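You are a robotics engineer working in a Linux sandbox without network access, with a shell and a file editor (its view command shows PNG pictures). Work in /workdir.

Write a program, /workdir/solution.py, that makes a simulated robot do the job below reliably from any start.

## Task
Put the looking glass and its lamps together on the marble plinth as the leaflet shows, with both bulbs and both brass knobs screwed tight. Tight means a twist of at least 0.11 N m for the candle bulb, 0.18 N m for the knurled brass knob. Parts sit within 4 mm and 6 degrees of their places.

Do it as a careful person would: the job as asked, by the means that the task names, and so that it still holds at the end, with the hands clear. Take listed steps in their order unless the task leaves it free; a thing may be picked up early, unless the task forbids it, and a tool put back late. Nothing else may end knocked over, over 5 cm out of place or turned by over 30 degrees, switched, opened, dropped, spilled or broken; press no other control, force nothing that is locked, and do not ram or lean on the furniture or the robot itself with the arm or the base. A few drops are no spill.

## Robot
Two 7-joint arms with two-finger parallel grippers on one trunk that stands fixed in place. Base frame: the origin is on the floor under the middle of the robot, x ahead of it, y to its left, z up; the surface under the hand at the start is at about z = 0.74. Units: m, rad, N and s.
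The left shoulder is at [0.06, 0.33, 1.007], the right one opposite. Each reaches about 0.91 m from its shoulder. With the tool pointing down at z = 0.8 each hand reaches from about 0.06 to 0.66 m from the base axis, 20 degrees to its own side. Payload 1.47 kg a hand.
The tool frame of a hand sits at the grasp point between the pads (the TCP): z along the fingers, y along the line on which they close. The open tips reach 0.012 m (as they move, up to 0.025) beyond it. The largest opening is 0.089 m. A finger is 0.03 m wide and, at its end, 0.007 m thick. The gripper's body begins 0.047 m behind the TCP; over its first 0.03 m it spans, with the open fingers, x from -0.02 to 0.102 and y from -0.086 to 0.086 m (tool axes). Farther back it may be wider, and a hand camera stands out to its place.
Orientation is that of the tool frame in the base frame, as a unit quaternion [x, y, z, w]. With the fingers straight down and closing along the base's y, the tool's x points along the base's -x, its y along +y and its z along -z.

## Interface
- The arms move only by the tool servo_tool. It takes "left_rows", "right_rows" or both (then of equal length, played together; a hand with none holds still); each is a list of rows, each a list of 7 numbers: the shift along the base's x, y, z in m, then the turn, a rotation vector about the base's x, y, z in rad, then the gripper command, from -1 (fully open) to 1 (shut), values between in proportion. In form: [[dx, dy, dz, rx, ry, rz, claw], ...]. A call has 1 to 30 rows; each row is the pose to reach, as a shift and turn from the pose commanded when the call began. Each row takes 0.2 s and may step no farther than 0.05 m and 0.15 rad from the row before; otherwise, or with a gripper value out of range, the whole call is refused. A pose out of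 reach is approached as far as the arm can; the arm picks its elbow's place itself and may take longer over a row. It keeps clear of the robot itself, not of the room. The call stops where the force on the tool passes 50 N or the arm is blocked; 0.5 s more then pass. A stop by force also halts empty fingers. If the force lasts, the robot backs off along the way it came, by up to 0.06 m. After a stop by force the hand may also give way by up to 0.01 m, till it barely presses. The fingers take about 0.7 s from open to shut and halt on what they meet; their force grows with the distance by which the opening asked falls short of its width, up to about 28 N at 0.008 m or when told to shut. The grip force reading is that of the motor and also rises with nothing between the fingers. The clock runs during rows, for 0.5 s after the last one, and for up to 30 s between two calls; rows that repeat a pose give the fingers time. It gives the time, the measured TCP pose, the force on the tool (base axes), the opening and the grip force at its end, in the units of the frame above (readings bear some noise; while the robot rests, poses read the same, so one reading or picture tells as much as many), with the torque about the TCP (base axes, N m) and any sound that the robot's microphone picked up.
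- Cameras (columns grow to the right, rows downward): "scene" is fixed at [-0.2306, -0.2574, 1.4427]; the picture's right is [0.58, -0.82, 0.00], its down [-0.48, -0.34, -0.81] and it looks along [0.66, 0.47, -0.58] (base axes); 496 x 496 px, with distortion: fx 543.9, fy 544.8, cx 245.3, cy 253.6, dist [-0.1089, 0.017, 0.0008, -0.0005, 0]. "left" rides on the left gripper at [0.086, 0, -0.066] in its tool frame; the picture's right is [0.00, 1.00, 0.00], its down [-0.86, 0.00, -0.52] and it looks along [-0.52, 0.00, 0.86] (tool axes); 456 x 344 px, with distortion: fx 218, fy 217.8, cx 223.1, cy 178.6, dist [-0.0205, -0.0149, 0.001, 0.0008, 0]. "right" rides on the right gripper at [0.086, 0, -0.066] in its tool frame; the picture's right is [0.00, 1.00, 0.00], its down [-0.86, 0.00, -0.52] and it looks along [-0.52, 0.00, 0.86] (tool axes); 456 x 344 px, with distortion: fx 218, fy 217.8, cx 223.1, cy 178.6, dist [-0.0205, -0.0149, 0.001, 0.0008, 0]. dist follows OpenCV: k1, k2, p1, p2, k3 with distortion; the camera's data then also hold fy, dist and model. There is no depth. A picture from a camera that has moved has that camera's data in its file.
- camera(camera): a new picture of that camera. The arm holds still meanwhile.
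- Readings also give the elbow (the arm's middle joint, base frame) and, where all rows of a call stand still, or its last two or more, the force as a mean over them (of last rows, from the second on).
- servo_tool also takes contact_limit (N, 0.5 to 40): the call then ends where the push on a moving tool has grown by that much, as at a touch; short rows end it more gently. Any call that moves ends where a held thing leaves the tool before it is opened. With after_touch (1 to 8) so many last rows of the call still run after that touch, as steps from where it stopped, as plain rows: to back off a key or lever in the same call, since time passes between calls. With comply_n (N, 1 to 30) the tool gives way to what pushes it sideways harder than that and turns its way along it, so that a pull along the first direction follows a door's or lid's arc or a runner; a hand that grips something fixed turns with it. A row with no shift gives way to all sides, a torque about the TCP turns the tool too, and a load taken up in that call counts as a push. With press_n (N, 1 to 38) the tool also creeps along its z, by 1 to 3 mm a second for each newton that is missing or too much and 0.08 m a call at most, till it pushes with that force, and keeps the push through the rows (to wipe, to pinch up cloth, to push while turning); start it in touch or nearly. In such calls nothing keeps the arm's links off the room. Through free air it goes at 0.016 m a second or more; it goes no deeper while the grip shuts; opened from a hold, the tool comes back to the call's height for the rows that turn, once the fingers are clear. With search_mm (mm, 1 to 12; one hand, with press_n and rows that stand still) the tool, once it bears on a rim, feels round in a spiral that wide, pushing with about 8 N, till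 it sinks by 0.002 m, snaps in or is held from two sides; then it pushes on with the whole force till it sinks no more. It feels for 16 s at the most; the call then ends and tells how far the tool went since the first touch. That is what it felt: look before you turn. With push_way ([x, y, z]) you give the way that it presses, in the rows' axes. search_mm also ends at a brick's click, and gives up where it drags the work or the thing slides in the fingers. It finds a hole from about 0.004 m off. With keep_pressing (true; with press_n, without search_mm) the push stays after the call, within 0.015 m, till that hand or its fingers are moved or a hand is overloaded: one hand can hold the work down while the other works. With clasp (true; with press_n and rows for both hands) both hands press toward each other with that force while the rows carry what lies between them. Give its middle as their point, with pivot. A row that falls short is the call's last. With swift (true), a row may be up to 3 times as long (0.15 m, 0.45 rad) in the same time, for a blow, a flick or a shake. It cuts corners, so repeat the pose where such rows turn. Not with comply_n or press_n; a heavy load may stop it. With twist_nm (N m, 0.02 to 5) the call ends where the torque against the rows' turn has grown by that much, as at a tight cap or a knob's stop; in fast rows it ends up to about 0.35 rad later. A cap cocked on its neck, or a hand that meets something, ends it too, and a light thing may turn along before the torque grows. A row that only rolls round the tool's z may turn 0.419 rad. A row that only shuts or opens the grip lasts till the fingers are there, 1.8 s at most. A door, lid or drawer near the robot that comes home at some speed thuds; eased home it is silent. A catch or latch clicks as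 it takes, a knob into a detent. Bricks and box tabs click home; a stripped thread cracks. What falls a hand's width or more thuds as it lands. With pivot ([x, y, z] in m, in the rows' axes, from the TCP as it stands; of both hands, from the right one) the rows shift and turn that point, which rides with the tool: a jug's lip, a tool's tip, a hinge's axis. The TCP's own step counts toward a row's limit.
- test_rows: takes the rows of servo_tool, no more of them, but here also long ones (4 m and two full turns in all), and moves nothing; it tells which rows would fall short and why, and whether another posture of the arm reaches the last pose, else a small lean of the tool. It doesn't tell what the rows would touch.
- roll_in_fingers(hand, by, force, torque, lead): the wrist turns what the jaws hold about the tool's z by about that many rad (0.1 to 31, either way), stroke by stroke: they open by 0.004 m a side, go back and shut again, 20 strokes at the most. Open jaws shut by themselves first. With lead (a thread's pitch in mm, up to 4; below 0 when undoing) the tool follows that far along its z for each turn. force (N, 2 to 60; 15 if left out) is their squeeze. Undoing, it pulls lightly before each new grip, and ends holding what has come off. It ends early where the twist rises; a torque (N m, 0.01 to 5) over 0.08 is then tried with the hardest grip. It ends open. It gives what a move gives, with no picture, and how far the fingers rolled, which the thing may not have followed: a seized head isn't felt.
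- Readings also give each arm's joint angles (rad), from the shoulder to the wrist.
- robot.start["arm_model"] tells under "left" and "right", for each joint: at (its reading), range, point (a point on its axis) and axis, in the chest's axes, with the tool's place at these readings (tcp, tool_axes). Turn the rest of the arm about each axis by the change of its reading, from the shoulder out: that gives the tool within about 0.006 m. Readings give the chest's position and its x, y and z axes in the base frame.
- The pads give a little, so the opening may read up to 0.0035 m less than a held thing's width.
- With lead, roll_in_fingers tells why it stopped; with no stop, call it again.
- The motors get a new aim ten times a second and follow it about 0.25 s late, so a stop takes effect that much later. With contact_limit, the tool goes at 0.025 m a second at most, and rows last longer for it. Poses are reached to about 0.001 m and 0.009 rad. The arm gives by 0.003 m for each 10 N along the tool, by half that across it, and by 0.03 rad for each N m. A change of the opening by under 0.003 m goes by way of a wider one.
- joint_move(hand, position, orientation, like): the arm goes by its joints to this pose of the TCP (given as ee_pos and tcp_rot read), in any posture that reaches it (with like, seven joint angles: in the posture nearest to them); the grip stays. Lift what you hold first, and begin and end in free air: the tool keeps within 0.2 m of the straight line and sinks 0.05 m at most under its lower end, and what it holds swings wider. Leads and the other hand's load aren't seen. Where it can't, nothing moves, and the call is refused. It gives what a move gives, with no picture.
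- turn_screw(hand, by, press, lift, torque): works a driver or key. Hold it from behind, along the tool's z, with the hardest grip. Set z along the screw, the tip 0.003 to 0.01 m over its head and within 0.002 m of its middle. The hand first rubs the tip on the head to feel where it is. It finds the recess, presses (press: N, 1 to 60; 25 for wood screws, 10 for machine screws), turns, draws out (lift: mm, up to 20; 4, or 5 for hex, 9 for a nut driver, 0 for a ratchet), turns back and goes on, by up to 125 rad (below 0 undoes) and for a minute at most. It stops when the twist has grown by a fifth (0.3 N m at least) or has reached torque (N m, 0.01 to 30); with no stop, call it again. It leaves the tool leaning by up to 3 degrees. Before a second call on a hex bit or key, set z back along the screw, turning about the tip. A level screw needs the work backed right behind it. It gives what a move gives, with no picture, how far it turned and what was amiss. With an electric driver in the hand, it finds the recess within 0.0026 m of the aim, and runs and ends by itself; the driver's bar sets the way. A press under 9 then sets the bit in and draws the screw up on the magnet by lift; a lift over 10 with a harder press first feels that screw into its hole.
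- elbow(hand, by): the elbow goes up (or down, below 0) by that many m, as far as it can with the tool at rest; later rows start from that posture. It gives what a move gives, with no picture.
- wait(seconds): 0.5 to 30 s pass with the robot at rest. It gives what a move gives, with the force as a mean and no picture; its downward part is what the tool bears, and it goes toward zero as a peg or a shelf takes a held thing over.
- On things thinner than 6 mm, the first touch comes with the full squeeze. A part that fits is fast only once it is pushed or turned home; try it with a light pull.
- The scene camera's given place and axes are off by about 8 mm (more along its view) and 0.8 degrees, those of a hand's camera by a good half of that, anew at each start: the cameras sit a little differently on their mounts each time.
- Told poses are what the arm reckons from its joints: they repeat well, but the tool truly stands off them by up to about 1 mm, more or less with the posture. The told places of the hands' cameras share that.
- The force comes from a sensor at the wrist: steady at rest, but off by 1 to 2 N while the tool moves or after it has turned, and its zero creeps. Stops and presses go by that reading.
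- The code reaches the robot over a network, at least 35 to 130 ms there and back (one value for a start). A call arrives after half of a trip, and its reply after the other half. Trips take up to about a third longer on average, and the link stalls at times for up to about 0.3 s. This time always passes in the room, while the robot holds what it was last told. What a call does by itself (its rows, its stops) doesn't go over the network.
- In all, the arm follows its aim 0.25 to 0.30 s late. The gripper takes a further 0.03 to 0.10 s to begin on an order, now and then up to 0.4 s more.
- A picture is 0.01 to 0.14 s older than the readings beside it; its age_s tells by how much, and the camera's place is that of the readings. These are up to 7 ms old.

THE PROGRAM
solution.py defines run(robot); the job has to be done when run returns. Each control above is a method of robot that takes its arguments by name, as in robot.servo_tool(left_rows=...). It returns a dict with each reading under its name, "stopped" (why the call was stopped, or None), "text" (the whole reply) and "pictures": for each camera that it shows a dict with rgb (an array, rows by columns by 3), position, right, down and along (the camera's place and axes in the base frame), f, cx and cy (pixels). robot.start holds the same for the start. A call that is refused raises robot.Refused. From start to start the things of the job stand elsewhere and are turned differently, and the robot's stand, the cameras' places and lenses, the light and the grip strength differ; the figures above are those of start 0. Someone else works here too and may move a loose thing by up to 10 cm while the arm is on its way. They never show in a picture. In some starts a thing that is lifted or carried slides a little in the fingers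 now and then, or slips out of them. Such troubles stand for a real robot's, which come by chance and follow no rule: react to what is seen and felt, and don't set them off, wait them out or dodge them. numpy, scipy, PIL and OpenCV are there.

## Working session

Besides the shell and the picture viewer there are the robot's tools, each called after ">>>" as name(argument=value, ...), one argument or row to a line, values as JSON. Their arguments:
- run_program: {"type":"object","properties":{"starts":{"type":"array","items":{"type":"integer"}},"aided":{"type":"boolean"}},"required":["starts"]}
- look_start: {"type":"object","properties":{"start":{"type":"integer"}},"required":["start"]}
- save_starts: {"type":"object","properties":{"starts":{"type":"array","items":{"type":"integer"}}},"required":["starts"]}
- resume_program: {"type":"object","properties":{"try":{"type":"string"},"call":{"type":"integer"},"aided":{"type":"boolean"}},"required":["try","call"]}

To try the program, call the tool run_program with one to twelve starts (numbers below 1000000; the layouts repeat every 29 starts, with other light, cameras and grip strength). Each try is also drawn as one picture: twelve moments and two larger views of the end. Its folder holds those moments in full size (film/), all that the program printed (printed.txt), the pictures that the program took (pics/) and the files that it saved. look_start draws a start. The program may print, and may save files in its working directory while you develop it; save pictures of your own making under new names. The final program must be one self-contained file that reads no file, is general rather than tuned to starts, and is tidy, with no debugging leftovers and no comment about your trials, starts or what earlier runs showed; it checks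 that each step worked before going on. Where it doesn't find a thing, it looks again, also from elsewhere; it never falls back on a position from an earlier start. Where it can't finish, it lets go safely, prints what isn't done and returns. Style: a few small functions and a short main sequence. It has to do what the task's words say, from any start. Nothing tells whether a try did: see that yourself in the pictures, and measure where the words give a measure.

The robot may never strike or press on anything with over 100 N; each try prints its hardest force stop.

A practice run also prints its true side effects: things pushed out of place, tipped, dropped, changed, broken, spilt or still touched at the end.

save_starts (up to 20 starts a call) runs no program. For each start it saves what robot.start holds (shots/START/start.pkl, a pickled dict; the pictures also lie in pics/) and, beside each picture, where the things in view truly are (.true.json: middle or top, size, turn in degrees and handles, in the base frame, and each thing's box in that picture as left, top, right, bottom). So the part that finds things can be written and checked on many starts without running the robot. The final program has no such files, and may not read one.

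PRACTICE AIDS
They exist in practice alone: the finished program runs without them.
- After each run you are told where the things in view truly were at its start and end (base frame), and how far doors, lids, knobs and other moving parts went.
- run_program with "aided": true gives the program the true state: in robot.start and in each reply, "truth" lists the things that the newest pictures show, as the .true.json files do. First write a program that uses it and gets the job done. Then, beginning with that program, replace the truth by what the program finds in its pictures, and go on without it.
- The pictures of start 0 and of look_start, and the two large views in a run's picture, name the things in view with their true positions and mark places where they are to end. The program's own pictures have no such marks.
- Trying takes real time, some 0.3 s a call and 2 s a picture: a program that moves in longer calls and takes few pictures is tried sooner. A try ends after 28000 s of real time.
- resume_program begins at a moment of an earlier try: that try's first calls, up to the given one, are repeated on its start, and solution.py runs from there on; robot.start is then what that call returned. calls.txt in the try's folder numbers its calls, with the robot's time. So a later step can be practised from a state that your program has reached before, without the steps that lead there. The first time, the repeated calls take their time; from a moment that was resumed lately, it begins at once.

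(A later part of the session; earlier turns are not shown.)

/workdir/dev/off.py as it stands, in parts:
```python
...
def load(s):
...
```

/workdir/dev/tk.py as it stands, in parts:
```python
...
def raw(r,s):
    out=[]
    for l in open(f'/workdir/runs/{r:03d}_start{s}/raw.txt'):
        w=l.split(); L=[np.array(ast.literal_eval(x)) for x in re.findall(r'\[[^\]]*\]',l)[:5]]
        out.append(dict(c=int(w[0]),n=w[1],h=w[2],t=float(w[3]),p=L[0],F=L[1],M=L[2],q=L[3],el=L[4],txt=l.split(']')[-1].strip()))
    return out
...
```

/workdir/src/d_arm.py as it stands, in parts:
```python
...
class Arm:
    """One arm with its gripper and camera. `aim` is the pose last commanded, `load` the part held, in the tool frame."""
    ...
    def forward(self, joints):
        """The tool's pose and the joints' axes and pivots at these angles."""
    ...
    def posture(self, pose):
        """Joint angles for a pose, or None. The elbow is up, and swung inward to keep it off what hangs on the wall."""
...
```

>>> run_program(
  starts=[0,1,3,6,9,18,21,25],
  aided=true,
)

```text
start 0: the program ran to its end; ended at 1492 s after 608 calls; force stops 0; side effects: none; picture: runs/023_start0/film.png
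truly, at the start (base frame, m): frosted lamp shade middle [0.326, 0.123, 0.805], turned -113.0 degrees; grooved post middle [0.375, 0.568, 0.758], turned -90.0 degrees; frosted lamp shade middle [0.413, 0.0, 0.805], turned 95.0 degrees; grooved post middle [0.375, 0.498, 0.758], turned -90.0 degrees; two-sided mirror pane middle [0.535, 0.503, 0.823], turned -90.0 degrees; top rail middle [0.36, 0.276, 0.756], turned 102.0 degrees; candle bulb middle [0.546, 0.178, 0.794], turned 65.0 degrees; knurled brass knob middle [0.391, -0.141, 0.762], turned -78.0 degrees; candle bulb middle [0.269, -0.183, 0.786], turned -145.0 degrees; knurled brass knob middle [0.46, -0.083, 0.762], turned -58.0 degrees; marble plinth middle [0.465, 0.218, 0.778], turned -90.0 degrees; green felt board middle [0.405, 0.218, 0.756], turned -90.0 degrees; looking glass leaflet middle [0.719, 0.194, 0.873], turned -96.0 degrees
truly, at the end (base frame, m): frosted lamp shade middle [0.465, 0.352, 0.838], turned 97.0 degrees; grooved post middle [0.464, 0.292, 0.856], turned -92.0 degrees; frosted lamp shade middle [0.465, 0.084, 0.838], turned -100.0 degrees; grooved post middle [0.465, 0.145, 0.856], turned 89.0 degrees; two-sided mirror pane middle [0.465, 0.218, 0.853], turned -90.0 degrees; top rail middle [0.464, 0.218, 0.938], turned -89.0 degrees; candle bulb middle [0.465, 0.084, 0.837], turned -64.0 degrees; knurled brass knob middle [0.464, 0.291, 0.96], turned 137.0 degrees; candle bulb middle [0.464, 0.352, 0.837], turned -19.0 degrees; knurled brass knob middle [0.465, 0.145, 0.96], turned -90.0 degrees; pink t-shirt middle [0.684, -0.306, 0.781], its own corners (two of the hem, then the upper outer ends) [[0.765, -0.31, 0.745], [0.679, -0.329, 0.746], [0.663, -0.224, 0.755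], [0.742, -0.365, 0.75]], the middle of its top edge [0.589, -0.253, 0.745], 16% lying open; small washing tub middle [0.69, -0.302, 0.785], turned 90.0 degrees; marble plinth middle [0.465, 0.218, 0.778], turned -90.0 degrees; looking glass leaflet middle [0.719, 0.194, 0.873], turned -96.0 degrees
truly, parts that move: pedal bin lid turns from 0 (shut) to 94 (open) degrees: -0 at the start, -0 to -0 on the way, -0 at the end

start 1: the program ran to its end; ended at 1776 s after 783 calls; force stops 0; side effects: none; picture: runs/023_start1/film.png
truly, at the start (base frame, m): frosted lamp shade middle [0.3, -0.028, 0.805], turned -118.0 degrees; grooved post middle [0.425, 0.468, 0.758], turned -90.0 degrees; frosted lamp shade middle [0.547, -0.119, 0.805], turned 111.0 degrees; grooved post middle [0.425, 0.398, 0.758], turned -90.0 degrees; two-sided mirror pane middle [0.585, 0.403, 0.823], turned -90.0 degrees; top rail middle [0.374, 0.136, 0.756], turned -139.0 degrees; candle bulb middle [0.411, -0.068, 0.794], turned -88.0 degrees; knurled brass knob middle [0.481, -0.241, 0.762], turned -143.0 degrees; candle bulb middle [0.607, -0.237, 0.794], turned 45.0 degrees; knurled brass knob middle [0.405, -0.344, 0.752], turned -73.0 degrees; marble plinth middle [0.515, 0.118, 0.778], turned -90.0 degrees; green felt board middle [0.455, 0.118, 0.756], turned -90.0 degrees; looking glass leaflet middle [0.766, 0.057, 0.873], turned -94.0 degrees
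truly, at the end (base frame, m): frosted lamp shade middle [0.516, 0.252, 0.838], turned -88.0 degrees; grooved post middle [0.515, 0.192, 0.856], turned -93.0 degrees; frosted lamp shade middle [0.515, -0.017, 0.838], turned -159.0 degrees; grooved post middle [0.515, 0.045, 0.856], turned 88.0 degrees; two-sided mirror pane middle [0.515, 0.118, 0.853], turned -90.0 degrees; top rail middle [0.515, 0.118, 0.938], turned 91.0 degrees; candle bulb middle [0.515, -0.016, 0.837], turned 101.0 degrees; knurled brass knob middle [0.515, 0.045, 0.96], turned 157.0 degrees; candle bulb middle [0.515, 0.252, 0.837], turned 168.0 degrees; knurled brass knob middle [0.515, 0.191, 0.96], turned -134.0 degrees; pink t-shirt middle [0.734, -0.406, 0.781], its own corners (two of the hem, then the upper outer ends) [[0.815, -0.409, 0.745], [0.729, -0.429, 0.746], [0.714, -0.324, 0.755], [0.792, -0.465, 0.75]], the middle of its top edge [0.639, -0.352, 0.745], 16% lying open; small washing tub middle [0.74, -0.402, 0.785], turned 90.0 degrees
truly, parts that move: pedal bin lid turns from 0 (shut) to 94 (open) degrees: -0 at the start, -0 to -0 on the way, -0 at the end

start 3: the program ran to its end; ended at 7 s after 4 calls; force stops 0; side effects: none; picture: runs/023_start3/film.png
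truly, at the start (base frame, m): frosted lamp shade middle [0.514, -0.304, 0.766], turned 172.0 degrees; grooved post middle [0.525, 0.518, 0.758], turned -90.0 degrees; frosted lamp shade middle [0.621, -0.113, 0.805], turned -117.0 degrees; grooved post middle [0.525, 0.448, 0.758], turned -90.0 degrees; two-sided mirror pane middle [0.685, 0.453, 0.823], turned -90.0 degrees; top rail middle [0.461, 0.16, 0.756], turned -35.0 degrees; candle bulb middle [0.695, 0.153, 0.794], turned -107.0 degrees; knurled brass knob middle [0.492, 0.026, 0.762], turned -132.0 degrees; candle bulb middle [0.743, -0.106, 0.758], turned -78.0 degrees; knurled brass knob middle [0.504, -0.111, 0.762], turned 154.0 degrees; green felt board middle [0.555, 0.168, 0.756], turned -90.0 degrees; marble plinth middle [0.615, 0.168, 0.778], turned -90.0 degrees
truly, at the end (base frame, m): frosted lamp shade middle [0.514, -0.304, 0.766], turned 172.0 degrees; grooved post middle [0.525, 0.518, 0.758], turned -90.0 degrees; frosted lamp shade middle [0.621, -0.113, 0.805], turned -117.0 degrees; grooved post middle [0.525, 0.448, 0.758], turned -90.0 degrees; two-sided mirror pane middle [0.685, 0.453, 0.823], turned -90.0 degrees; top rail middle [0.461, 0.16, 0.756], turned -35.0 degrees; candle bulb middle [0.695, 0.153, 0.794], turned -107.0 degrees; knurled brass knob middle [0.492, 0.026, 0.762], turned -132.0 degrees; candle bulb middle [0.743, -0.106, 0.758], turned -78.0 degrees; knurled brass knob middle [0.504, -0.111, 0.762], turned 154.0 degrees; green felt board middle [0.555, 0.168, 0.756], turned -90.0 degrees; marble plinth middle [0.615, 0.168, 0.778], turned -90.0 degrees

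start 6: the program ran to its end; ended at 1625 s after 923 calls; force stops 0; side effects: vm rail on the floor; picture: runs/023_start6/film.png
truly, at the start (base frame, m): frosted lamp shade middle [0.264, 0.027, 0.805], turned -49.0 degrees; grooved post middle [0.375, 0.568, 0.758], turned -90.0 degrees; frosted lamp shade middle [0.409, -0.272, 0.766], turned 9.0 degrees; grooved post middle [0.375, 0.498, 0.758], turned -90.0 degrees; two-sided mirror pane middle [0.535, 0.503, 0.823], turned -90.0 degrees; top rail middle [0.254, 0.212, 0.756], turned 77.0 degrees; candle bulb middle [0.32, -0.198, 0.756], turned 17.0 degrees; knurled brass knob middle [0.446, 0.429, 0.762], turned 18.0 degrees; candle bulb middle [0.464, -0.027, 0.794], turned -133.0 degrees; knurled brass knob middle [0.624, 0.213, 0.755], turned 71.0 degrees; marble plinth middle [0.465, 0.218, 0.778], turned -90.0 degrees; green felt board middle [0.405, 0.218, 0.756], turned -90.0 degrees; pink t-shirt middle [0.684, -0.306, 0.781], its own corners (two of the hem, then the upper outer ends) [[0.765, -0.309, 0.745], [0.679, -0.329, 0.746], [0.663, -0.224, 0.755], [0.742, -0.365, 0.75]], the middle of its top edge [0.589, -0.252, 0.745], 16% lying open; small washing tub middle [0.69, -0.302, 0.785], turned 90.0 degrees; looking glass leaflet middle [0.734, 0.22, 0.873], turned -94.0 degrees
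truly, at the end (base frame, m): frosted lamp shade middle [0.466, 0.085, 0.838], turned -124.0 degrees; grooved post middle [0.465, 0.292, 0.856], turned -90.0 degrees; frosted lamp shade middle [0.465, 0.352, 0.838], turned 3.0 degrees; grooved post middle [0.465, 0.145, 0.856], turned 91.0 degrees; two-sided mirror pane middle [0.465, 0.217, 0.853], turned 90.0 degrees; top rail middle [0.282, 0.221, 0.008], turned -7.0 degrees; candle bulb middle [0.465, 0.352, 0.837], turned -82.0 degrees; knurled brass knob middle [0.446, 0.429, 0.762], turned 18.0 degrees; candle bulb middle [0.465, 0.084, 0.837], turned -36.0 degrees; knurled brass knob middle [0.5, -0.101, 0.76], turned -14.0 degrees; pink t-shirt middle [0.684, -0.306, 0.781], its own corners (two of the hem, then the upper outer ends) [[0.765, -0.309, 0.745], [0.679, -0.329, 0.746], [0.663, -0.224, 0.755], [0.742, -0.365, 0.75]], the middle of its top edge [0.589, -0.252, 0.745], 16% lying open; small washing tub middle [0.69, -0.302, 0.785], turned 90.0 degrees; marble plinth middle [0.465, 0.218, 0.778], turned -90.0 degrees; looking glass leaflet middle [0.734, 0.22, 0.873], turned -94.0 degrees
truly, parts that move: pedal bin lid turns from 0 (shut) to 94 (open) degrees: -0 at the start, -0 to -0 on the way, -0 at the end

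start 9: the program ran to its end; ended at 1706 s after 714 calls; force stops 0; side effects: none; picture: runs/023_start9/film.png
truly, at the start (base frame, m): frosted lamp shade middle [0.434, -0.26, 0.766], turned 171.0 degrees; grooved post middle [0.375, 0.568, 0.758], turned -90.0 degrees; frosted lamp shade middle [0.25, 0.105, 0.805], turned -156.0 degrees; grooved post middle [0.375, 0.498, 0.758], turned -90.0 degrees; two-sided mirror pane middle [0.535, 0.503, 0.823], turned -90.0 degrees; top rail middle [0.276, 0.285, 0.756], turned -99.0 degrees; candle bulb middle [0.386, -0.086, 0.794], turned 28.0 degrees; knurled brass knob middle [0.371, 0.172, 0.762], turned 76.0 degrees; candle bulb middle [0.535, -0.189, 0.786], turned -136.0 degrees; knurled brass knob middle [0.555, 0.028, 0.762], turned 130.0 degrees; marble plinth middle [0.465, 0.218, 0.778], turned -90.0 degrees; green felt board middle [0.405, 0.218, 0.756], turned -90.0 degrees; looking glass leaflet middle [0.695, 0.159, 0.873], turned -91.0 degrees
truly, at the end (base frame, m): frosted lamp shade middle [0.465, 0.352, 0.838], turned -169.0 degrees; grooved post middle [0.465, 0.292, 0.856], turned -93.0 degrees; frosted lamp shade middle [0.466, 0.084, 0.838], turned 129.0 degrees; grooved post middle [0.465, 0.144, 0.856], turned 88.0 degrees; two-sided mirror pane middle [0.465, 0.217, 0.853], turned -89.0 degrees; top rail middle [0.465, 0.218, 0.938], turned 91.0 degrees; candle bulb middle [0.465, 0.084, 0.837], turned 97.0 degrees; knurled brass knob middle [0.466, 0.145, 0.96], turned -29.0 degrees; candle bulb middle [0.464, 0.352, 0.837], turned 67.0 degrees; knurled brass knob middle [0.465, 0.291, 0.96], turned 71.0 degrees; pink t-shirt middle [0.684, -0.306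, 0.781], its own corners (two of the hem, then the upper outer ends) [[0.765, -0.309, 0.745], [0.679, -0.329, 0.746], [0.663, -0.224, 0.755], [0.742, -0.365, 0.75]], the middle of its top edge [0.589, -0.252, 0.745], 16% lying open; small washing tub middle [0.69, -0.302, 0.785], turned 90.0 degrees; marble plinth middle [0.465, 0.218, 0.778], turned -90.0 degrees
truly, parts that move: pedal bin lid turns from 0 (shut) to 94 (open) degrees: -0 at the start, -0 to -0 on the way, -0 at the end

start 18: the program ran to its end; ended at 1613 s after 705 calls; force stops 0; side effects: none; picture: runs/023_start18/film.png
truly, at the start (base frame, m): frosted lamp shade middle [0.388, -0.044, 0.805], turned 7.0 degrees; grooved post middle [0.375, 0.518, 0.758], turned -90.0 degrees; frosted lamp shade middle [0.552, 0.045, 0.805], turned 176.0 degrees; grooved post middle [0.375, 0.448, 0.758], turned -90.0 degrees; two-sided mirror pane middle [0.535, 0.453, 0.823], turned -90.0 degrees; top rail middle [0.355, 0.258, 0.756], turned -70.0 degrees; candle bulb middle [0.558, 0.112, 0.794], turned -9.0 degrees; knurled brass knob middle [0.307, -0.295, 0.752], turned 129.0 degrees; candle bulb middle [0.25, -0.157, 0.794], turned 162.0 degrees; knurled brass knob middle [0.247, 0.254, 0.762], turned 131.0 degrees; marble plinth middle [0.465, 0.168, 0.778], turned -90.0 degrees; looking glass leaflet middle [0.721, 0.059, 0.873], turned -94.0 degrees; green felt board middle [0.405, 0.168, 0.756], turned -90.0 degrees; pink t-shirt middle [0.684, -0.356, 0.781], its own corners (two of the hem, then the upper outer ends) [[0.765, -0.359, 0.745], [0.679, -0.379, 0.746], [0.664, -0.274, 0.755], [0.742, -0.415, 0.75]], the middle of its top edge [0.589, -0.302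, 0.745], 16% lying open; small washing tub middle [0.69, -0.352, 0.785], turned 90.0 degrees
truly, at the end (base frame, m): frosted lamp shade middle [0.466, 0.302, 0.838], turned 172.0 degrees; grooved post middle [0.465, 0.242, 0.856], turned -93.0 degrees; frosted lamp shade middle [0.465, 0.034, 0.838], turned -19.0 degrees; grooved post middle [0.465, 0.094, 0.856], turned 88.0 degrees; two-sided mirror pane middle [0.465, 0.169, 0.853], turned -90.0 degrees; top rail middle [0.464, 0.168, 0.938], turned -90.0 degrees; candle bulb middle [0.465, 0.034, 0.837], turned -75.0 degrees; knurled brass knob middle [0.465, 0.242, 0.96], turned -16.0 degrees; candle bulb middle [0.465, 0.302, 0.837], turned 78.0 degrees; knurled brass knob middle [0.465, 0.095, 0.96], turned 13.0 degrees; pink t-shirt middle [0.684, -0.356, 0.781], its own corners (two of the hem, then the upper outer ends) [[0.765, -0.359, 0.745], [0.679, -0.379, 0.746], [0.664, -0.274, 0.755], [0.742, -0.415, 0.75]], the middle of its top edge [0.589, -0.302, 0.745], 16% lying open; small washing tub middle [0.69, -0.352, 0.785], turned 90.0 degrees
truly, parts that move: pedal bin lid turns from 0 (shut) to 94 (open) degrees: -0 at the start, -0 to -0 on the way, -0 at the end

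start 21: the program ran to its end; ended at 8 s after 3 calls; force stops 0; side effects: none; picture: runs/023_start21/film.png
truly, at the start (base frame, m): frosted lamp shade middle [0.422, -0.21, 0.805], turned -68.0 degrees; grooved post middle [0.425, 0.468, 0.758], turned -90.0 degrees; frosted lamp shade middle [0.565, -0.134, 0.805], turned 81.0 degrees; grooved post middle [0.425, 0.398, 0.758], turned -90.0 degrees; two-sided mirror pane middle [0.585, 0.403, 0.823], turned -90.0 degrees; top rail middle [0.348, 0.301, 0.756], turned -176.0 degrees; candle bulb middle [0.603, 0.037, 0.794], turned -103.0 degrees; knurled brass knob middle [0.312, -0.057, 0.762], turned -31.0 degrees; candle bulb middle [0.657, -0.031, 0.766], turned -152.0 degrees; knurled brass knob middle [0.303, 0.061, 0.762], turned -161.0 degrees; marble plinth middle [0.515, 0.118, 0.778], turned -90.0 degrees; green felt board middle [0.455, 0.118, 0.756], turned -90.0 degrees; looking glass leaflet middle [0.764, 0.125, 0.873], turned -87.0 degrees
truly, at the end (base frame, m): frosted lamp shade middle [0.422, -0.21, 0.805], turned -68.0 degrees; grooved post middle [0.425, 0.468, 0.758], turned -90.0 degrees; frosted lamp shade middle [0.565, -0.134, 0.805], turned 81.0 degrees; grooved post middle [0.425, 0.398, 0.758], turned -90.0 degrees; two-sided mirror pane middle [0.585, 0.403, 0.823], turned -90.0 degrees; top rail middle [0.348, 0.301, 0.756], turned -176.0 degrees; candle bulb middle [0.603, 0.037, 0.794], turned -103.0 degrees; knurled brass knob middle [0.312, -0.057, 0.762], turned -31.0 degrees; candle bulb middle [0.657, -0.031, 0.766], turned -152.0 degrees; knurled brass knob middle [0.303, 0.061, 0.762], turned -161.0 degrees; pink t-shirt middle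 [0.734, -0.406, 0.781], its own corners (two of the hem, then the upper outer ends) [[0.815, -0.409, 0.745], [0.729, -0.429, 0.746], [0.714, -0.324, 0.755], [0.792, -0.465, 0.75]], the middle of its top edge [0.639, -0.352, 0.745], 16% lying open; small washing tub middle [0.74, -0.402, 0.785], turned 90.0 degrees

start 25: the program ran to its end; ended at 1892 s after 875 calls; force stops 0; side effects: none; picture: runs/023_start25/film.png
truly, at the start (base frame, m): frosted lamp shade middle [0.383, -0.019, 0.805], turned 159.0 degrees; grooved post middle [0.425, 0.468, 0.758], turned -90.0 degrees; frosted lamp shade middle [0.505, -0.37, 0.766], turned -2.0 degrees; grooved post middle [0.425, 0.398, 0.758], turned -90.0 degrees; two-sided mirror pane middle [0.585, 0.403, 0.823], turned -90.0 degrees; top rail middle [0.367, 0.115, 0.756], turned 180.0 degrees; candle bulb middle [0.313, -0.212, 0.794], turned 85.0 degrees; knurled brass knob middle [0.419, 0.265, 0.762], turned -1.0 degrees; candle bulb middle [0.428, -0.113, 0.794], turned -74.0 degrees; knurled brass knob middle [0.656, 0.082, 0.754], turned -148.0 degrees; marble plinth middle [0.515, 0.118, 0.778], turned -90.0 degrees; green felt board middle [0.455, 0.118, 0.756], turned -90.0 degrees; looking glass leaflet middle [0.771, 0.02, 0.873], turned -85.0 degrees; pink t-shirt middle [0.734, -0.406, 0.781], its own corners (two of the hem, then the upper outer ends) [[0.815, -0.409, 0.745], [0.729, -0.429, 0.746], [0.714, -0.324, 0.755], [0.792, -0.465, 0.75]], the middle of its top edge [0.639, -0.352, 0.745], 16% lying open; small washing tub middle [0.74, -0.402, 0.785], turned 90.0 degrees
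truly, at the end (base frame, m): frosted lamp shade middle [0.516, -0.015, 0.838], turned -66.0 degrees; grooved post middle [0.515, 0.192, 0.856], turned -93.0 degrees; frosted lamp shade middle [0.515, 0.253, 0.838], turned 86.0 degrees; grooved post middle [0.515, 0.045, 0.856], turned 88.0 degrees; two-sided mirror pane middle [0.515, 0.118, 0.853], turned -90.0 degrees; top rail middle [0.515, 0.118, 0.938], turned 91.0 degrees; candle bulb middle [0.515, 0.252, 0.837], turned 91.0 degrees; knurled brass knob middle [0.515, 0.192, 0.96], turned -82.0 degrees; candle bulb middle [0.515, -0.016, 0.837], turned -51.0 degrees; knurled brass knob middle [0.516, 0.045, 0.96], turned -147.0 degrees; pink t-shirt middle [0.734, -0.406, 0.781], its own corners (two of the hem, then the upper outer ends) [[0.815, -0.409, 0.745], [0.729, -0.429, 0.746], [0.714, -0.324, 0.755], [0.792, -0.465, 0.75]], the middle of its top edge [0.639, -0.352, 0.745], 16% lying open; small washing tub middle [0.74, -0.402, 0.785], turned 90.0 degrees
truly, parts that move: pedal bin lid turns from 0 (shut) to 94 (open) degrees: -0 at the start, -0 to -0 on the way, -0 at the end
```

```bash
cd /workdir/runs; for s in 3 21; do cat 023_start$s/log.txt | cut -c1-600; cat 023_start$s/raw.txt; done; grep -n -A60 "MOVE rail" 023_start6/log.txt | cut -c1-220 | head -50; for s in 0 1 6 9 18 25; do echo $s; grep -E "TROUBLE|REFUSED|Not done|put together|END" 023_start$s/log.txt | cut -c1-250; done
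```

```text
[2|c1|v0]     joint_move left ['the left forearm leant on something, up to 24 N', 'stops so far: 1', 'stopped (left hand): the arm was blocked; the commanded pose is now the measured one']
[2|c1|v0] TROUBLE stopped (left hand): the arm was blocked; the commanded pose is now the measured one
[3|c2|v0]     joint_move left ['the left forearm leant on something, up to 44 N', 'hardest press of base, trunk or arm so far: 44 N', 'stops so far: 2', 'stopped (left hand): the arm was blocked (forearm on something outside); the commanded pose is now the measured one']
[3|c2|v0] TROUBLE stopped (left hand): the arm was blocked (forearm on something outside); the commanded pose is now the measured one
[4|c3|v0]     servo_tool right ['the left forearm leant on something, up to 45 N', 'hardest press of base, trunk or arm so far: 45 N', 'stops so far: 2']
[7|c4|v0]     joint_move right ['the left forearm leant on something, up to 24 N', 'hardest press of base, trunk or arm so far: 45 N', 'stops so far: 2']
Not done: stopped (left hand): the arm was blocked; the commanded pose is now the measured one; a bulb is not fitted; a bulb is not fitted; a shade is not fitted; a shade is not fitted; a post is not fitted; a post is not fitted; a pane is not fitted; a rail is not fitted; a knob is not fitted; a knob is not fitted.
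[7|c4|v0] END real 6 cpu 1
1 joint_move left 1.7 [0.4245, 0.2546, 1.1077] F [0.2, 0.2, -0.2] M [-0.01, 0.04, -0.02] w 0.0888 0.0 q [0.819, -0.449, -0.471, 2.025, -0.199, 1.477, -2.196] el [0.0188, 0.4079, 1.2909] stopped (left hand): the arm was blocked; the commanded pose is now the measured one
2 joint_move left 2.8 [0.4282, 0.2598, 1.1076] F [0.0, 0.1, -0.2] M [0.02, 0.02, -0.01] w 0.0888 0.1 q [0.801, -0.438, -0.471, 2.018, -0.195, 1.475, -2.143] el [0.0199, 0.405, 1.292] stopped (left hand): the arm was blocked (forearm on something outside); the commanded pose is now the measured one
3 servo_tool right 3.8 [0.4378, -0.15, 1.0501] F [-0.3, 0.2, -0.1] M [-0.03, -0.05, 0.0] w 0.0888 0.1 q [1.447, -0.342, -0.859, 2.016, -0.262, 1.361, -2.47] el [0.0907, -0.3999, 1.2951] 
4 joint_move right 7.0 [0.5202, -0.5003, 1.0801] F [2.5, -0.7, 3.7] M [0.13, 0.33, 0.02] w 0.0888 0.0 q [-0.079, 0.038, -0.284, 1.674, 0.012, 1.424, -0.363] el [0.1201, -0.35, 1.2979] 
[2|c1|v0]     joint_move left ['the left forearm leant on something, up to 34 N', 'stops so far: 1', 'stopped (left hand): the arm was blocked; the commanded pose is now the measured one']
[2|c1|v0] TROUBLE stopped (left hand): the arm was blocked; the commanded pose is now the measured one
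[4|c2|v0]     joint_move left ['stops so far: 1']
[8|c3|v0]     joint_move right ['stops so far: 1']
Not done: stopped (left hand): the arm was blocked; the commanded pose is now the measured one; a bulb is not fitted; a bulb is not fitted; a shade is not fitted; a shade is not fitted; a post is not fitted; a post is not fitted; a pane is not fitted; a rail is not fitted; a knob is not fitted; a knob is not fitted.
[8|c3|v0] END real 6 cpu 0
1 joint_move left 2.4 [0.4143, 0.276, 1.1225] F [2.7, 2.0, -2.2] M [-0.3, 0.36, -0.03] w 0.0888 0.0 q [0.305, -0.475, -0.105, 2.066, -0.068, 1.449, -1.386] el [-0.022, 0.361, 1.2911] stopped (left hand): the arm was blocked; the commanded pose is now the measured one
2 joint_move left 4.4 [0.5205, 0.4999, 1.0804] F [4.0, 2.3, -3.3] M [-0.36, 0.57, 0.0] w 0.0888 0.1 q [-0.044, 0.045, -0.321, 1.665, 0.016, 1.435, -0.367] el [0.1219, 0.349, 1.2971] 
3 joint_move right 7.5 [0.5201, -0.5002, 1.0803] F [0.2, 0.5, -1.0] M [-0.06, 0.04, 0.01] w 0.0888 0.0 q [-0.063, 0.044, -0.3, 1.665, 0.016, 1.435, -0.365] el [0.1221, -0.3499, 1.2971] 
93:[1174|c590|v123] == MOVE rail [0.4648 0.2183 0.93  ] real 1470 cpu 112
94-[1194|c605|v127]   found 0.71 rail@[0.254  0.2122 0.756 ] lean 0.0 ERR [-0.   0.2  0. ] true tilt 0 yaw 77.3/77.0
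95-[1194|c605|v127]   plan right pick [0.254 0.212] yaw 77 tilt 0 c 0.1 -> [0.3   0.1   0.748] lean 0 
96-[1215|c617|v129]   approach  rail@[0.254  0.2112 0.756 ] lean 0.0 ERR [-0.  -0.8  0. ] true tilt 0 yaw 77.2/77.0 like [0.87, 0.87]
97-[1218|c619|v129]     servo_tool right ['heard: thud, thud', 'stopped in row 8 (right hand): the held thing left the tool; the commanded pose is now the measured one']
98-[1218|c619|v129] TROUBLE the rail slipped out of the fingers
99-Trying again: the rail slipped out of the fingers.
100-[1241|c634|v133] SURVEY
101-[1289|c674|v145]   found 0.69 knob@[ 0.5    -0.1008  0.7605] lean 66.6 ERR [-0.   0.2  0.5] true tilt 73
102-[1289|c674|v145] SURVEY
103-[1333|c712|v157]   found 0.67 knob@[ 0.5    -0.1011  0.7604] lean 65.8 ERR [ 0.  -0.1  0.4] true tilt 73
104-[1437|c783|v177]   found 0.58 knob@[0.4455 0.429  0.7627] lean 0.0 ERR [-0.5  0.   0.7] true tilt 0
105-[1499|c826|v189]   found 0.73 knob@[ 0.5004 -0.1007  0.7606] lean 77.0 ERR [0.4 0.3 0.6] true tilt 73
106-[1574|c883|v205] SURVEY
107-[1620|c922|v217]   found 0.71 knob@[ 0.4998 -0.1007  0.7598] lean 75.2 ERR [-0.2  0.3 -0.2] true tilt 73
108-[1620|c922|v217]   found 0.51 knob@[0.4453 0.4291 0.7627] lean 0.0 ERR [-0.7  0.1  0.7] true tilt 0
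109-[1620|c922|v217] TROUBLE no rail was found
110-Not done: no rail was found; a rail is not fitted; a knob is not fitted; a knob is not fitted.
111-[1625|c923|v217] END real 1906 cpu 131
0
The looking glass and its lamps are put together.
[1492|c608|v124] END real 2018 cpu 101
1
[833|c394|v86] TROUBLE stopped (left hand): the arm was blocked; the commanded pose is now the measured one
[894|c430|v92] TROUBLE stopped (left hand): the arm was blocked; the commanded pose is now the measured one
The looking glass and its lamps are put together.
[1776|c783|v154] END real 2376 cpu 135
6
[948|c455|v97] TROUBLE the post is not where it was seen
[1218|c619|v129] TROUBLE the rail slipped out of the fingers
[1620|c922|v217] TROUBLE no rail was found
Not done: no rail was found; a rail is not fitted; a knob is not fitted; a knob is not fitted.
[1625|c923|v217] END real 1906 cpu 131
9
[850|c392|v86] TROUBLE the post is not where it was seen
The looking glass and its lamps are put together.
[1706|c714|v146] END real 2166 cpu 124
18
[1345|c637|v132] TROUBLE the knob is not where it was seen
The looking glass and its lamps are put together.
[1613|c705|v146] END real 2076 cpu 118
25
[684|c310|v71] TROUBLE the hand met something on its way to the knob
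[725|c340|v77] REFUSED joint_move {'hand': 'left', 'position': [0.3672877141091492, 0.007160919919338454, 1.05], 'like': [1.3598850331835113, 0.6027157028533631, 0.0, 1.9224810854705756, -1.4189950583035618, 2.293346979019949, -0.707799734941096], 'o
[725|c340|v77] TROUBLE joint_move was refused: it found no way there; nothing moved
[784|c379|v83] REFUSED joint_move {'hand': 'left', 'position': [0.3684330023288355, 0.007893406153466176, 1.05], 'like': [1.3566369312357056, 0.6030856358354258, 0.0, 1.9210484314731997, -1.4188523064978018, 2.2929256966774774, -0.7059953568230042], 
[784|c379|v83] TROUBLE joint_move was refused: it found no way there; nothing moved
[1027|c525|v108] TROUBLE the post is not where it was seen
The looking glass and its lamps are put together.
[1892|c875|v174] END real 2386 cpu 136
```

```bash
cd /workdir/runs; awk '$1>=612 && $1<=620' 023_start6/raw.txt | cut -c1-260; echo; grep -B6 -A6 "arm was blocked" 023_start1/log.txt | cut -c1-220 | head -30; awk '($1>=389 && $1<=396)||($1>=427&&$1<=431)' 023_start1/raw.txt | cut -c1-260; python - <<'E'
import pickle
for s in (3,21):
    d=pickle.load(open(f'/workdir/shots/{s}/start.pkl','rb')); print(s,d['left_ee_pos'],d['left_joint angles'],d['left_elbow'],d['right_ee_pos'])
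E
head -3 023_start3/calls.txt | cut -c1-400;  head -3 023_start21/calls.txt | cut -c1-400
```

```text
613 servo_tool right 1209.9 [0.254, 0.2127, 0.8308] F [-1.3, -0.3, -0.1] M [0.07, -0.25, 0.06] w 0.0416 0.1 q [1.176, 0.506, 0.058, 1.761, -0.035, 0.876, -0.098] el [0.1288, -0.155, 1.2381] 
614 servo_tool right 1212.7 [0.2538, 0.2117, 0.7752] F [-0.3, 0.2, -0.1] M [-0.03, -0.04, -0.01] w 0.0416 0.0 q [1.201, 0.6, 0.03, 1.787, -0.023, 0.756, -0.105] el [0.1341, -0.1349, 1.2188] 
617 servo_tool right 1215.0 [0.2538, 0.2117, 0.7755] F [0.2, 0.0, -0.3] M [0.0, 0.03, 0.01] w 0.0416 0.2 q [1.201, 0.6, 0.03, 1.787, -0.023, 0.756, -0.105] el [0.1341, -0.1349, 1.2188] 
618 servo_tool right 1216.1 [0.2546, 0.2114, 0.7755] F [0.4, -0.2, 0.0] M [-0.02, 0.02, 0.01] w 0.0239 19.5 q [1.199, 0.6, 0.03, 1.787, -0.023, 0.756, -0.106] el [0.1341, -0.1349, 1.2188] 
619 servo_tool right 1218.3 [0.2539, 0.2129, 0.9265] F [0.4, -0.9, 3.4] M [0.19, 0.0, 0.0] w 0.0 16.0 q [1.175, 0.386, 0.063, 1.658, -0.026, 1.093, -0.103] el [0.118, -0.1821, 1.2587] stopped in row 8 (right hand): the held thing left the tool; the commanded p
620 servo_tool right 1220.1 [0.2536, 0.2111, 1.046] F [0.0, 0.0, -0.2] M [0.0, -0.01, 0.0] w 0.0 16.4 q [1.161, 0.347, 0.084, 1.367, -0.028, 1.429, -0.103] el [0.1152, -0.192, 1.2652] 

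[772|c358|v78]   lower -> -0.3 [-1.3, 0.4, 4.8]
[778|c365|v80]   confirm 0.59 [ 0.3 -1.  -1.6] goal post@[0.5149 0.043  0.856 ] lean 0.0 ERR [-0.1 -2.   0. ] true tilt 0 yaw 179.9/90.0
[778|c365|v80] == MOVE post [0.5152 0.191  0.756 ] real 1008 cpu 85
[798|c380|v84]   found 0.56 post@[0.4258 0.4675 0.758 ] lean 90.0 ERR [ 0.8 -0.5  0. ] true tilt 90 yaw 88.2/-90.0
[798|c380|v84]   plan left pick [0.422 0.468] yaw 180 tilt 30 c 0.5 -> [0.34  0.46  0.748] lean 0 
[826|c391|v86]   approach  post@[0.4259 0.4678 0.758 ] lean 90.0 ERR [ 0.9 -0.2  0. ] true tilt 90 yaw -168.5/-90.0 like [0.72, 0.73]
[833|c394|v86]     joint_move left ['the left forearm leant on something, up to 14 N', 'stops so far: 1', 'stopped (left hand): the arm was blocked; the commanded pose is now the measured one']
[833|c394|v86] TROUBLE stopped (left hand): the arm was blocked; the commanded pose is now the measured one
Trying again: stopped (left hand): the arm was blocked; the commanded pose is now the measured one.
[835|c395|v86]     joint_move left ['the left forearm leant on something, up to 19 N', 'stops so far: 1']
[838|c396|v86]     servo_tool left ['stops so far: 1']
[840|c397|v86]     servo_tool left ['stops so far: 1']
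[843|c398|v86]     servo_tool left ['stops so far: 1']
[843|c398|v86]   lower -> -0.1 [0.0, -0.4, 0.9]
[844|c399|v86]     servo_tool left ['stops so far: 1']
--
[885|c424|v91]     servo_tool left ['stops so far: 1']
[886|c425|v91]     wait None ['stops so far: 1']
[888|c427|v92]     servo_tool left ['stops so far: 1']
[888|c427|v92]   approach  post@[0.4262 0.4681 0.758 ] lean 90.0 ERR [ 1.2 -0.9  0. ] true tilt 90 yaw -87.1/-90.0 like [0.71, 0.48]
[889|c428|v92]     servo_tool left ['stops so far: 1']
[893|c429|v92]     servo_tool left ['stops so far: 1']
[894|c430|v92]     joint_move left ['the left forearm leant on something, up to 41 N', 'stops so far: 2', 'stopped (left hand): the arm was blocked; the commanded pose is now the measured one']
[894|c430|v92] TROUBLE stopped (left hand): the arm was blocked; the commanded pose is now the measured one
Trying again: stopped (left hand): the arm was blocked; the commanded pose is now the measured one.
[896|c431|v92]     joint_move left ['the left forearm leant on something, up to 15 N', 'stops so far: 2']
[899|c432|v92]     servo_tool left ['stops so far: 2']
[901|c433|v92]     servo_tool left ['stops so far: 2']
[904|c434|v92]     servo_tool left ['stops so far: 2']
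[904|c434|v92]   lower -> 0.2 [-0.1, -0.2, 0.7]
391 servo_tool left 825.6 [0.4216, 0.4679, 0.7792] F [0.1, 0.0, -0.1] M [0.0, 0.01, 0.0] w 0.0376 0.0 q [-0.054, 0.428, -0.243, 2.068, -0.056, 1.157, 2.876] el [0.2271, 0.352, 1.2528] 
392 servo_tool left 826.8 [0.4215, 0.4679, 0.7791] F [-0.1, 0.0, 0.4] M [0.0, -0.05, 0.0] w 0.02 21.4 q [-0.054, 0.428, -0.243, 2.068, -0.056, 1.157, 2.876] el [0.2271, 0.352, 1.2528] 
393 servo_tool left 830.1 [0.4217, 0.4677, 1.0932] F [0.4, 0.2, -0.6] M [-0.02, 0.05, 0.01] w 0.02 22.0 q [-0.016, 0.133, -0.276, 1.515, -0.126, 1.997, 2.819] el [0.1491, 0.346, 1.291] 
394 joint_move left 832.7 [0.3969, 0.4563, 1.0949] F [-2.4, -2.0, -4.0] M [0.34, -0.28, -0.03] w 0.02 22.3 q [-0.14, -0.396, -0.091, 2.065, -0.194, 1.489, 1.66] el [-0.0051, 0.326, 1.298] stopped (left hand): the arm was blocked; the commanded pose is now the 
395 joint_move left 834.8 [0.4223, 0.468, 1.0934] F [0.2, 0.1, -0.6] M [-0.01, 0.03, -0.01] w 0.02 22.0 q [-0.079, 0.136, -0.208, 1.508, -0.129, 2.0, 2.827] el [0.1491, 0.3479, 1.2899] 
396 servo_tool left 837.6 [0.4222, 0.4682, 0.8196] F [0.5, 0.1, -0.3] M [-0.01, 0.05, 0.0] w 0.02 21.9 q [-0.024, 0.347, -0.276, 2.049, -0.065, 1.255, 2.869] el [0.207, 0.3478, 1.265] 
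427 servo_tool left 888.3 [0.3922, 0.4678, 0.779] F [0.1, -0.1, -0.1] M [0.01, 0.02, 0.0] w 0.0381 0.1 q [-0.166, 0.347, -0.143, 2.183, -0.12, 1.117, -0.232] el [0.2049, 0.362, 1.2649] 
428 servo_tool left 889.4 [0.3923, 0.4678, 0.779] F [0.4, 0.0, -0.1] M [-0.01, 0.0, -0.01] w 0.02 21.6 q [-0.166, 0.347, -0.143, 2.182, -0.117, 1.117, -0.229] el [0.2049, 0.362, 1.2649] 
429 servo_tool left 892.8 [0.3918, 0.4678, 1.1226] F [0.3, 0.2, -0.7] M [-0.02, 0.07, 0.0] w 0.02 22.1 q [-0.145, 0.047, -0.143, 1.532, -0.154, 2.065, -0.323] el [0.1239, 0.3471, 1.297] 
430 joint_move left 894.4 [0.3723, 0.4581, 1.1213] F [0.8, -0.2, -1.2] M [-0.02, 0.13, 0.02] w 0.02 21.8 q [-0.272, -0.361, -0.091, 1.936, -0.028, 1.676, 0.117] el [0.0061, 0.32, 1.3] stopped (left hand): the arm was blocked; the commanded pose is now the meas
431 joint_move left 895.9 [0.3922, 0.4677, 1.1225] F [0.3, -0.3, -0.7] M [0.03, 0.07, -0.02] w 0.02 21.7 q [-0.201, 0.044, -0.082, 1.534, -0.159, 2.061, -0.319] el [0.123, 0.347, 1.2969] 
3 [0.4335, 0.2498, 1.0859] [1.103, -0.456, -0.696, 2.019, -0.288, 1.485, -2.655] [0.0481, 0.4279, 1.288] [0.438, -0.15, 1.0108]
21 [0.4364, 0.2691, 1.0628] [1.169, -0.518, -0.787, 2.086, -0.361, 1.445, -2.641] [0.05, 0.4491, 1.2799] [0.4352, -0.1577, 1.0714]
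1 1.7 s joint_move
2 2.8 s joint_move
3 3.8 s servo_tool
1 2.4 s joint_move
2 4.4 s joint_move
3 7.5 s joint_move
```

View /workdir/runs/023_start6/film.png

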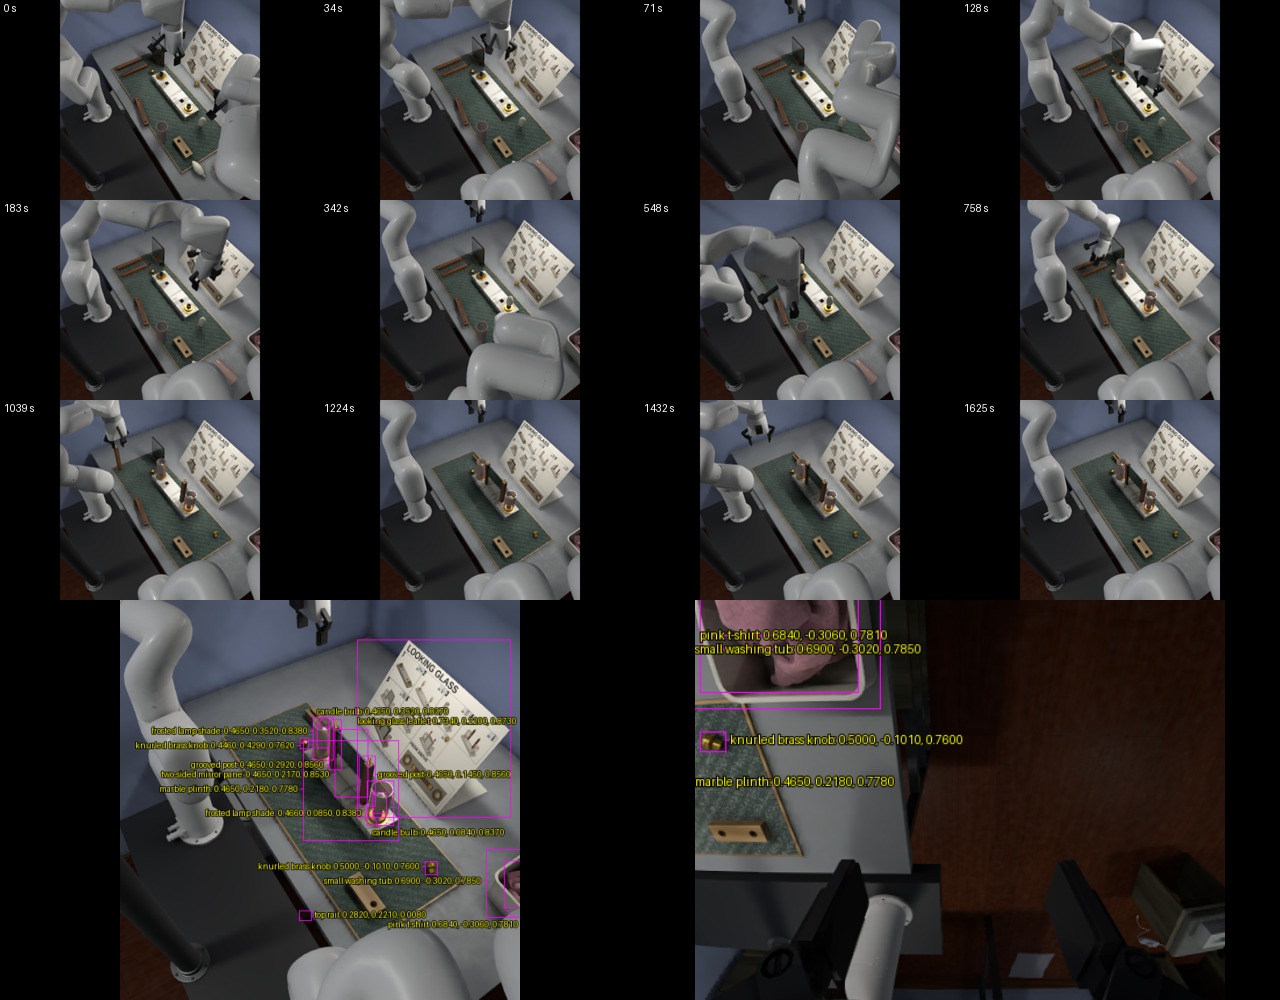

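```bash
cd /workdir/dev; cat tk.py | head -40; cat tk2.py | head -30; cat > t3.py <<'E'
from off import *
import re,ast
def raws(r,s):
    for l in open(f'/workdir/runs/{r:03d}_start{s}/raw.txt'):
        w=l.split(); yield int(w[0]),w[1],w[2],np.array(ast.literal_eval(re.search(r'q (\[.*?\])',l)[1])),np.array(ast.literal_eval(re.search(r'el (\[.*?\])',l)[1])),'stopped' in l
if __name__=='__main__':
  st=pickle.load(open('/workdir/shots/1/start.pkl','rb')); A={h:Arm(types.SimpleNamespace(start=st),h) for h in('left','right')}
  k=0; prev=None
  for n,c,h,q,el,stop in raws(23,1):
    if h!='left': continue
    if c=='joint_move':
        p=A[h].posture(A[h].forward(q)[0])
        if p is not None and abs(p-q)[:3].max()>0.15:
            k+=1
            if k<30: print(n,prev[:3],'->',q[:3],'asked',p[:3],el,stop)
    prev=q
  print(k)
E
python t3.py
```

```text
from off import *
import ast
def arm_of(s,side='left'): return Arm(types.SimpleNamespace(start=pickle.load(open(f'/workdir/shots/{s}/start.pkl','rb'))),side)
def raw(r,s):
    out=[]
    for l in open(f'/workdir/runs/{r:03d}_start{s}/raw.txt'):
        w=l.split(); L=[np.array(ast.literal_eval(x)) for x in re.findall(r'\[[^\]]*\]',l)[:5]]
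        out.append(dict(c=int(w[0]),n=w[1],h=w[2],t=float(w[3]),p=L[0],F=L[1],M=L[2],q=L[3],el=L[4],txt=l.split(']')[-1].strip()))
    return out
def servo(a,q,goal):
    for _ in range(400):
        tool,axes,piv=a.forward(q); m=gap(tool,goal)
        if norm(m)<1e-4: break
        m=m/max(1,norm(m*[1,1,1,.2,.2,.2])/0.004)
        J=np.c_[np.cross(axes,tool[:3,3]-piv),axes]; q=q+J@np.linalg.solve(J.T@J+1e-6*np.eye(6),m)
    return q
if __name__=='__main__':
  for s in (6,3):
    a=arm_of(s); R=[x for x in raw(22,s) if x['h']=='left']; E=[]
    for p,n in zip(R,R[1:]):
        if n['n']=='servo_tool' and norm(p['p']-n['p'])>0.1:
            q=servo(a,p['q'],a.forward(n['q'])[0]); E.append((abs(q-n['q']).max(),n['c'],p['q'],n['q'],q))
    E.sort(key=lambda e:-e[0]); print(len(E),np.median([e[0] for e in E]))
    for e in E[:3]: print(*e)
    print(a.forward(R[50]['q'])[2][3],R[50]['el'])
from tk import *
a=arm_of(1)
def clear1(q,x0,y0):
    _,ax,pv=a.forward(q); s=np.sign(a.axes[3]@np.cross([0,0,1],a.pivots[5]-a.pivots[0])); u=pv[5]-pv[3]; u/=norm(u)
    C=[pv[3]+s*ax[3]*0.065,pv[3]+s*ax[3]*0.055+u*0.08]
    return min(np.hypot(max(c[0]-x0,0),max(y0-c[1],0))-0.05 for c in C)
clear=lambda q:min(clear1(q,-0.015,0.448),clear1(q,0.085,0.498))
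if __name__=='__main__':
  P=[]
  for y in (0.64,0.57,0.5,0.4,0.3,0.2,0.1,0,-0.1):
    row=[]
    for x in (0.22,0.3,0.38,0.46,0.54,0.62):
        top=shift(x,y,1.1)@DOWN; q=a.posture(top)
        if q is None or a.posture(shift(x,y,.78)@DOWN) is None: row.append(' '*29); continue
        Q=[q];P.append(q)
        for z in np.arange(1.075,0.77,-0.025): Q.append(servo(a,Q[-1],shift(x,y,z)@DOWN))
        row.append(f'{q[0]:4.1f} {q[1]:4.1f} {q[2]:4.1f} c{min(map(clear,Q))*1000:3.0f}/{min(clear1(q,0.035,.448) for q in Q)*1000:3.0f} v{abs(np.diff(Q,axis=0)).max()/.2:3.1f} ')
    print(f'{y:4}','|'.join(row))
  W=sorted((min(clear(p+(q-p)*t) for t in np.linspace(0,1,9)),i,j) for i,p in enumerate(P) for j,q in enumerate(P[:i]))
  for w,i,j in W[:3]+W[100:101]: print(w,P[i][:3],P[j][:3])
14 [-0.215 -0.115  0.225] -> [-0.351 -0.007  0.003] asked [-0.014 -0.007 -0.333] [0.108 0.347 1.3  ] False
23 [-0.661 -0.754  0.552] -> [0.244 0.077 0.187] asked [0.423 0.076 0.   ] [0.129 0.303 1.295] False
85 [0.052 0.035 0.19 ] -> [0.037 0.037 0.209] asked [0.244 0.036 0.   ] [0.122 0.317 1.298] False
88 [0.037 0.037 0.209] -> [0.019 0.035 0.229] asked [0.246 0.034 0.   ] [0.121 0.317 1.298] False
91 [0.019 0.035 0.229] -> [0.    0.035 0.246] asked [0.244 0.034 0.   ] [0.121 0.317 1.298] False
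208 [ 0.091 -0.066  0.07 ] -> [-0.166  0.045 -0.195] asked [ 0.     0.047 -0.366] [0.122 0.351 1.297] False
253 [ 0.045 -0.356  0.963] -> [0.864 0.035 0.195] asked [1.057 0.034 0.   ] [0.092 0.276 1.298] False
394 [-0.016  0.133 -0.276] -> [-0.14  -0.396 -0.091] asked [-0.789 -0.441  0.411] [-0.005  0.326  1.298] True
430 [-0.145  0.047 -0.143] -> [-0.272 -0.361 -0.091] asked [-0.718 -0.374  0.253] [0.006 0.32  1.3  ] True
431 [-0.272 -0.361 -0.091] -> [-0.201  0.044 -0.082] asked [ 0.     0.046 -0.29 ] [0.123 0.347 1.297] False
771 [ 0.147 -0.007  0.148] -> [0.25  0.082 0.197] asked [0.438 0.08  0.   ] [0.131 0.301 1.295] False
783 [0.253 0.08  0.194] -> [-0.211  0.04  -0.147] asked [ 0.     0.042 -0.364] [0.121 0.351 1.298] False
12
```

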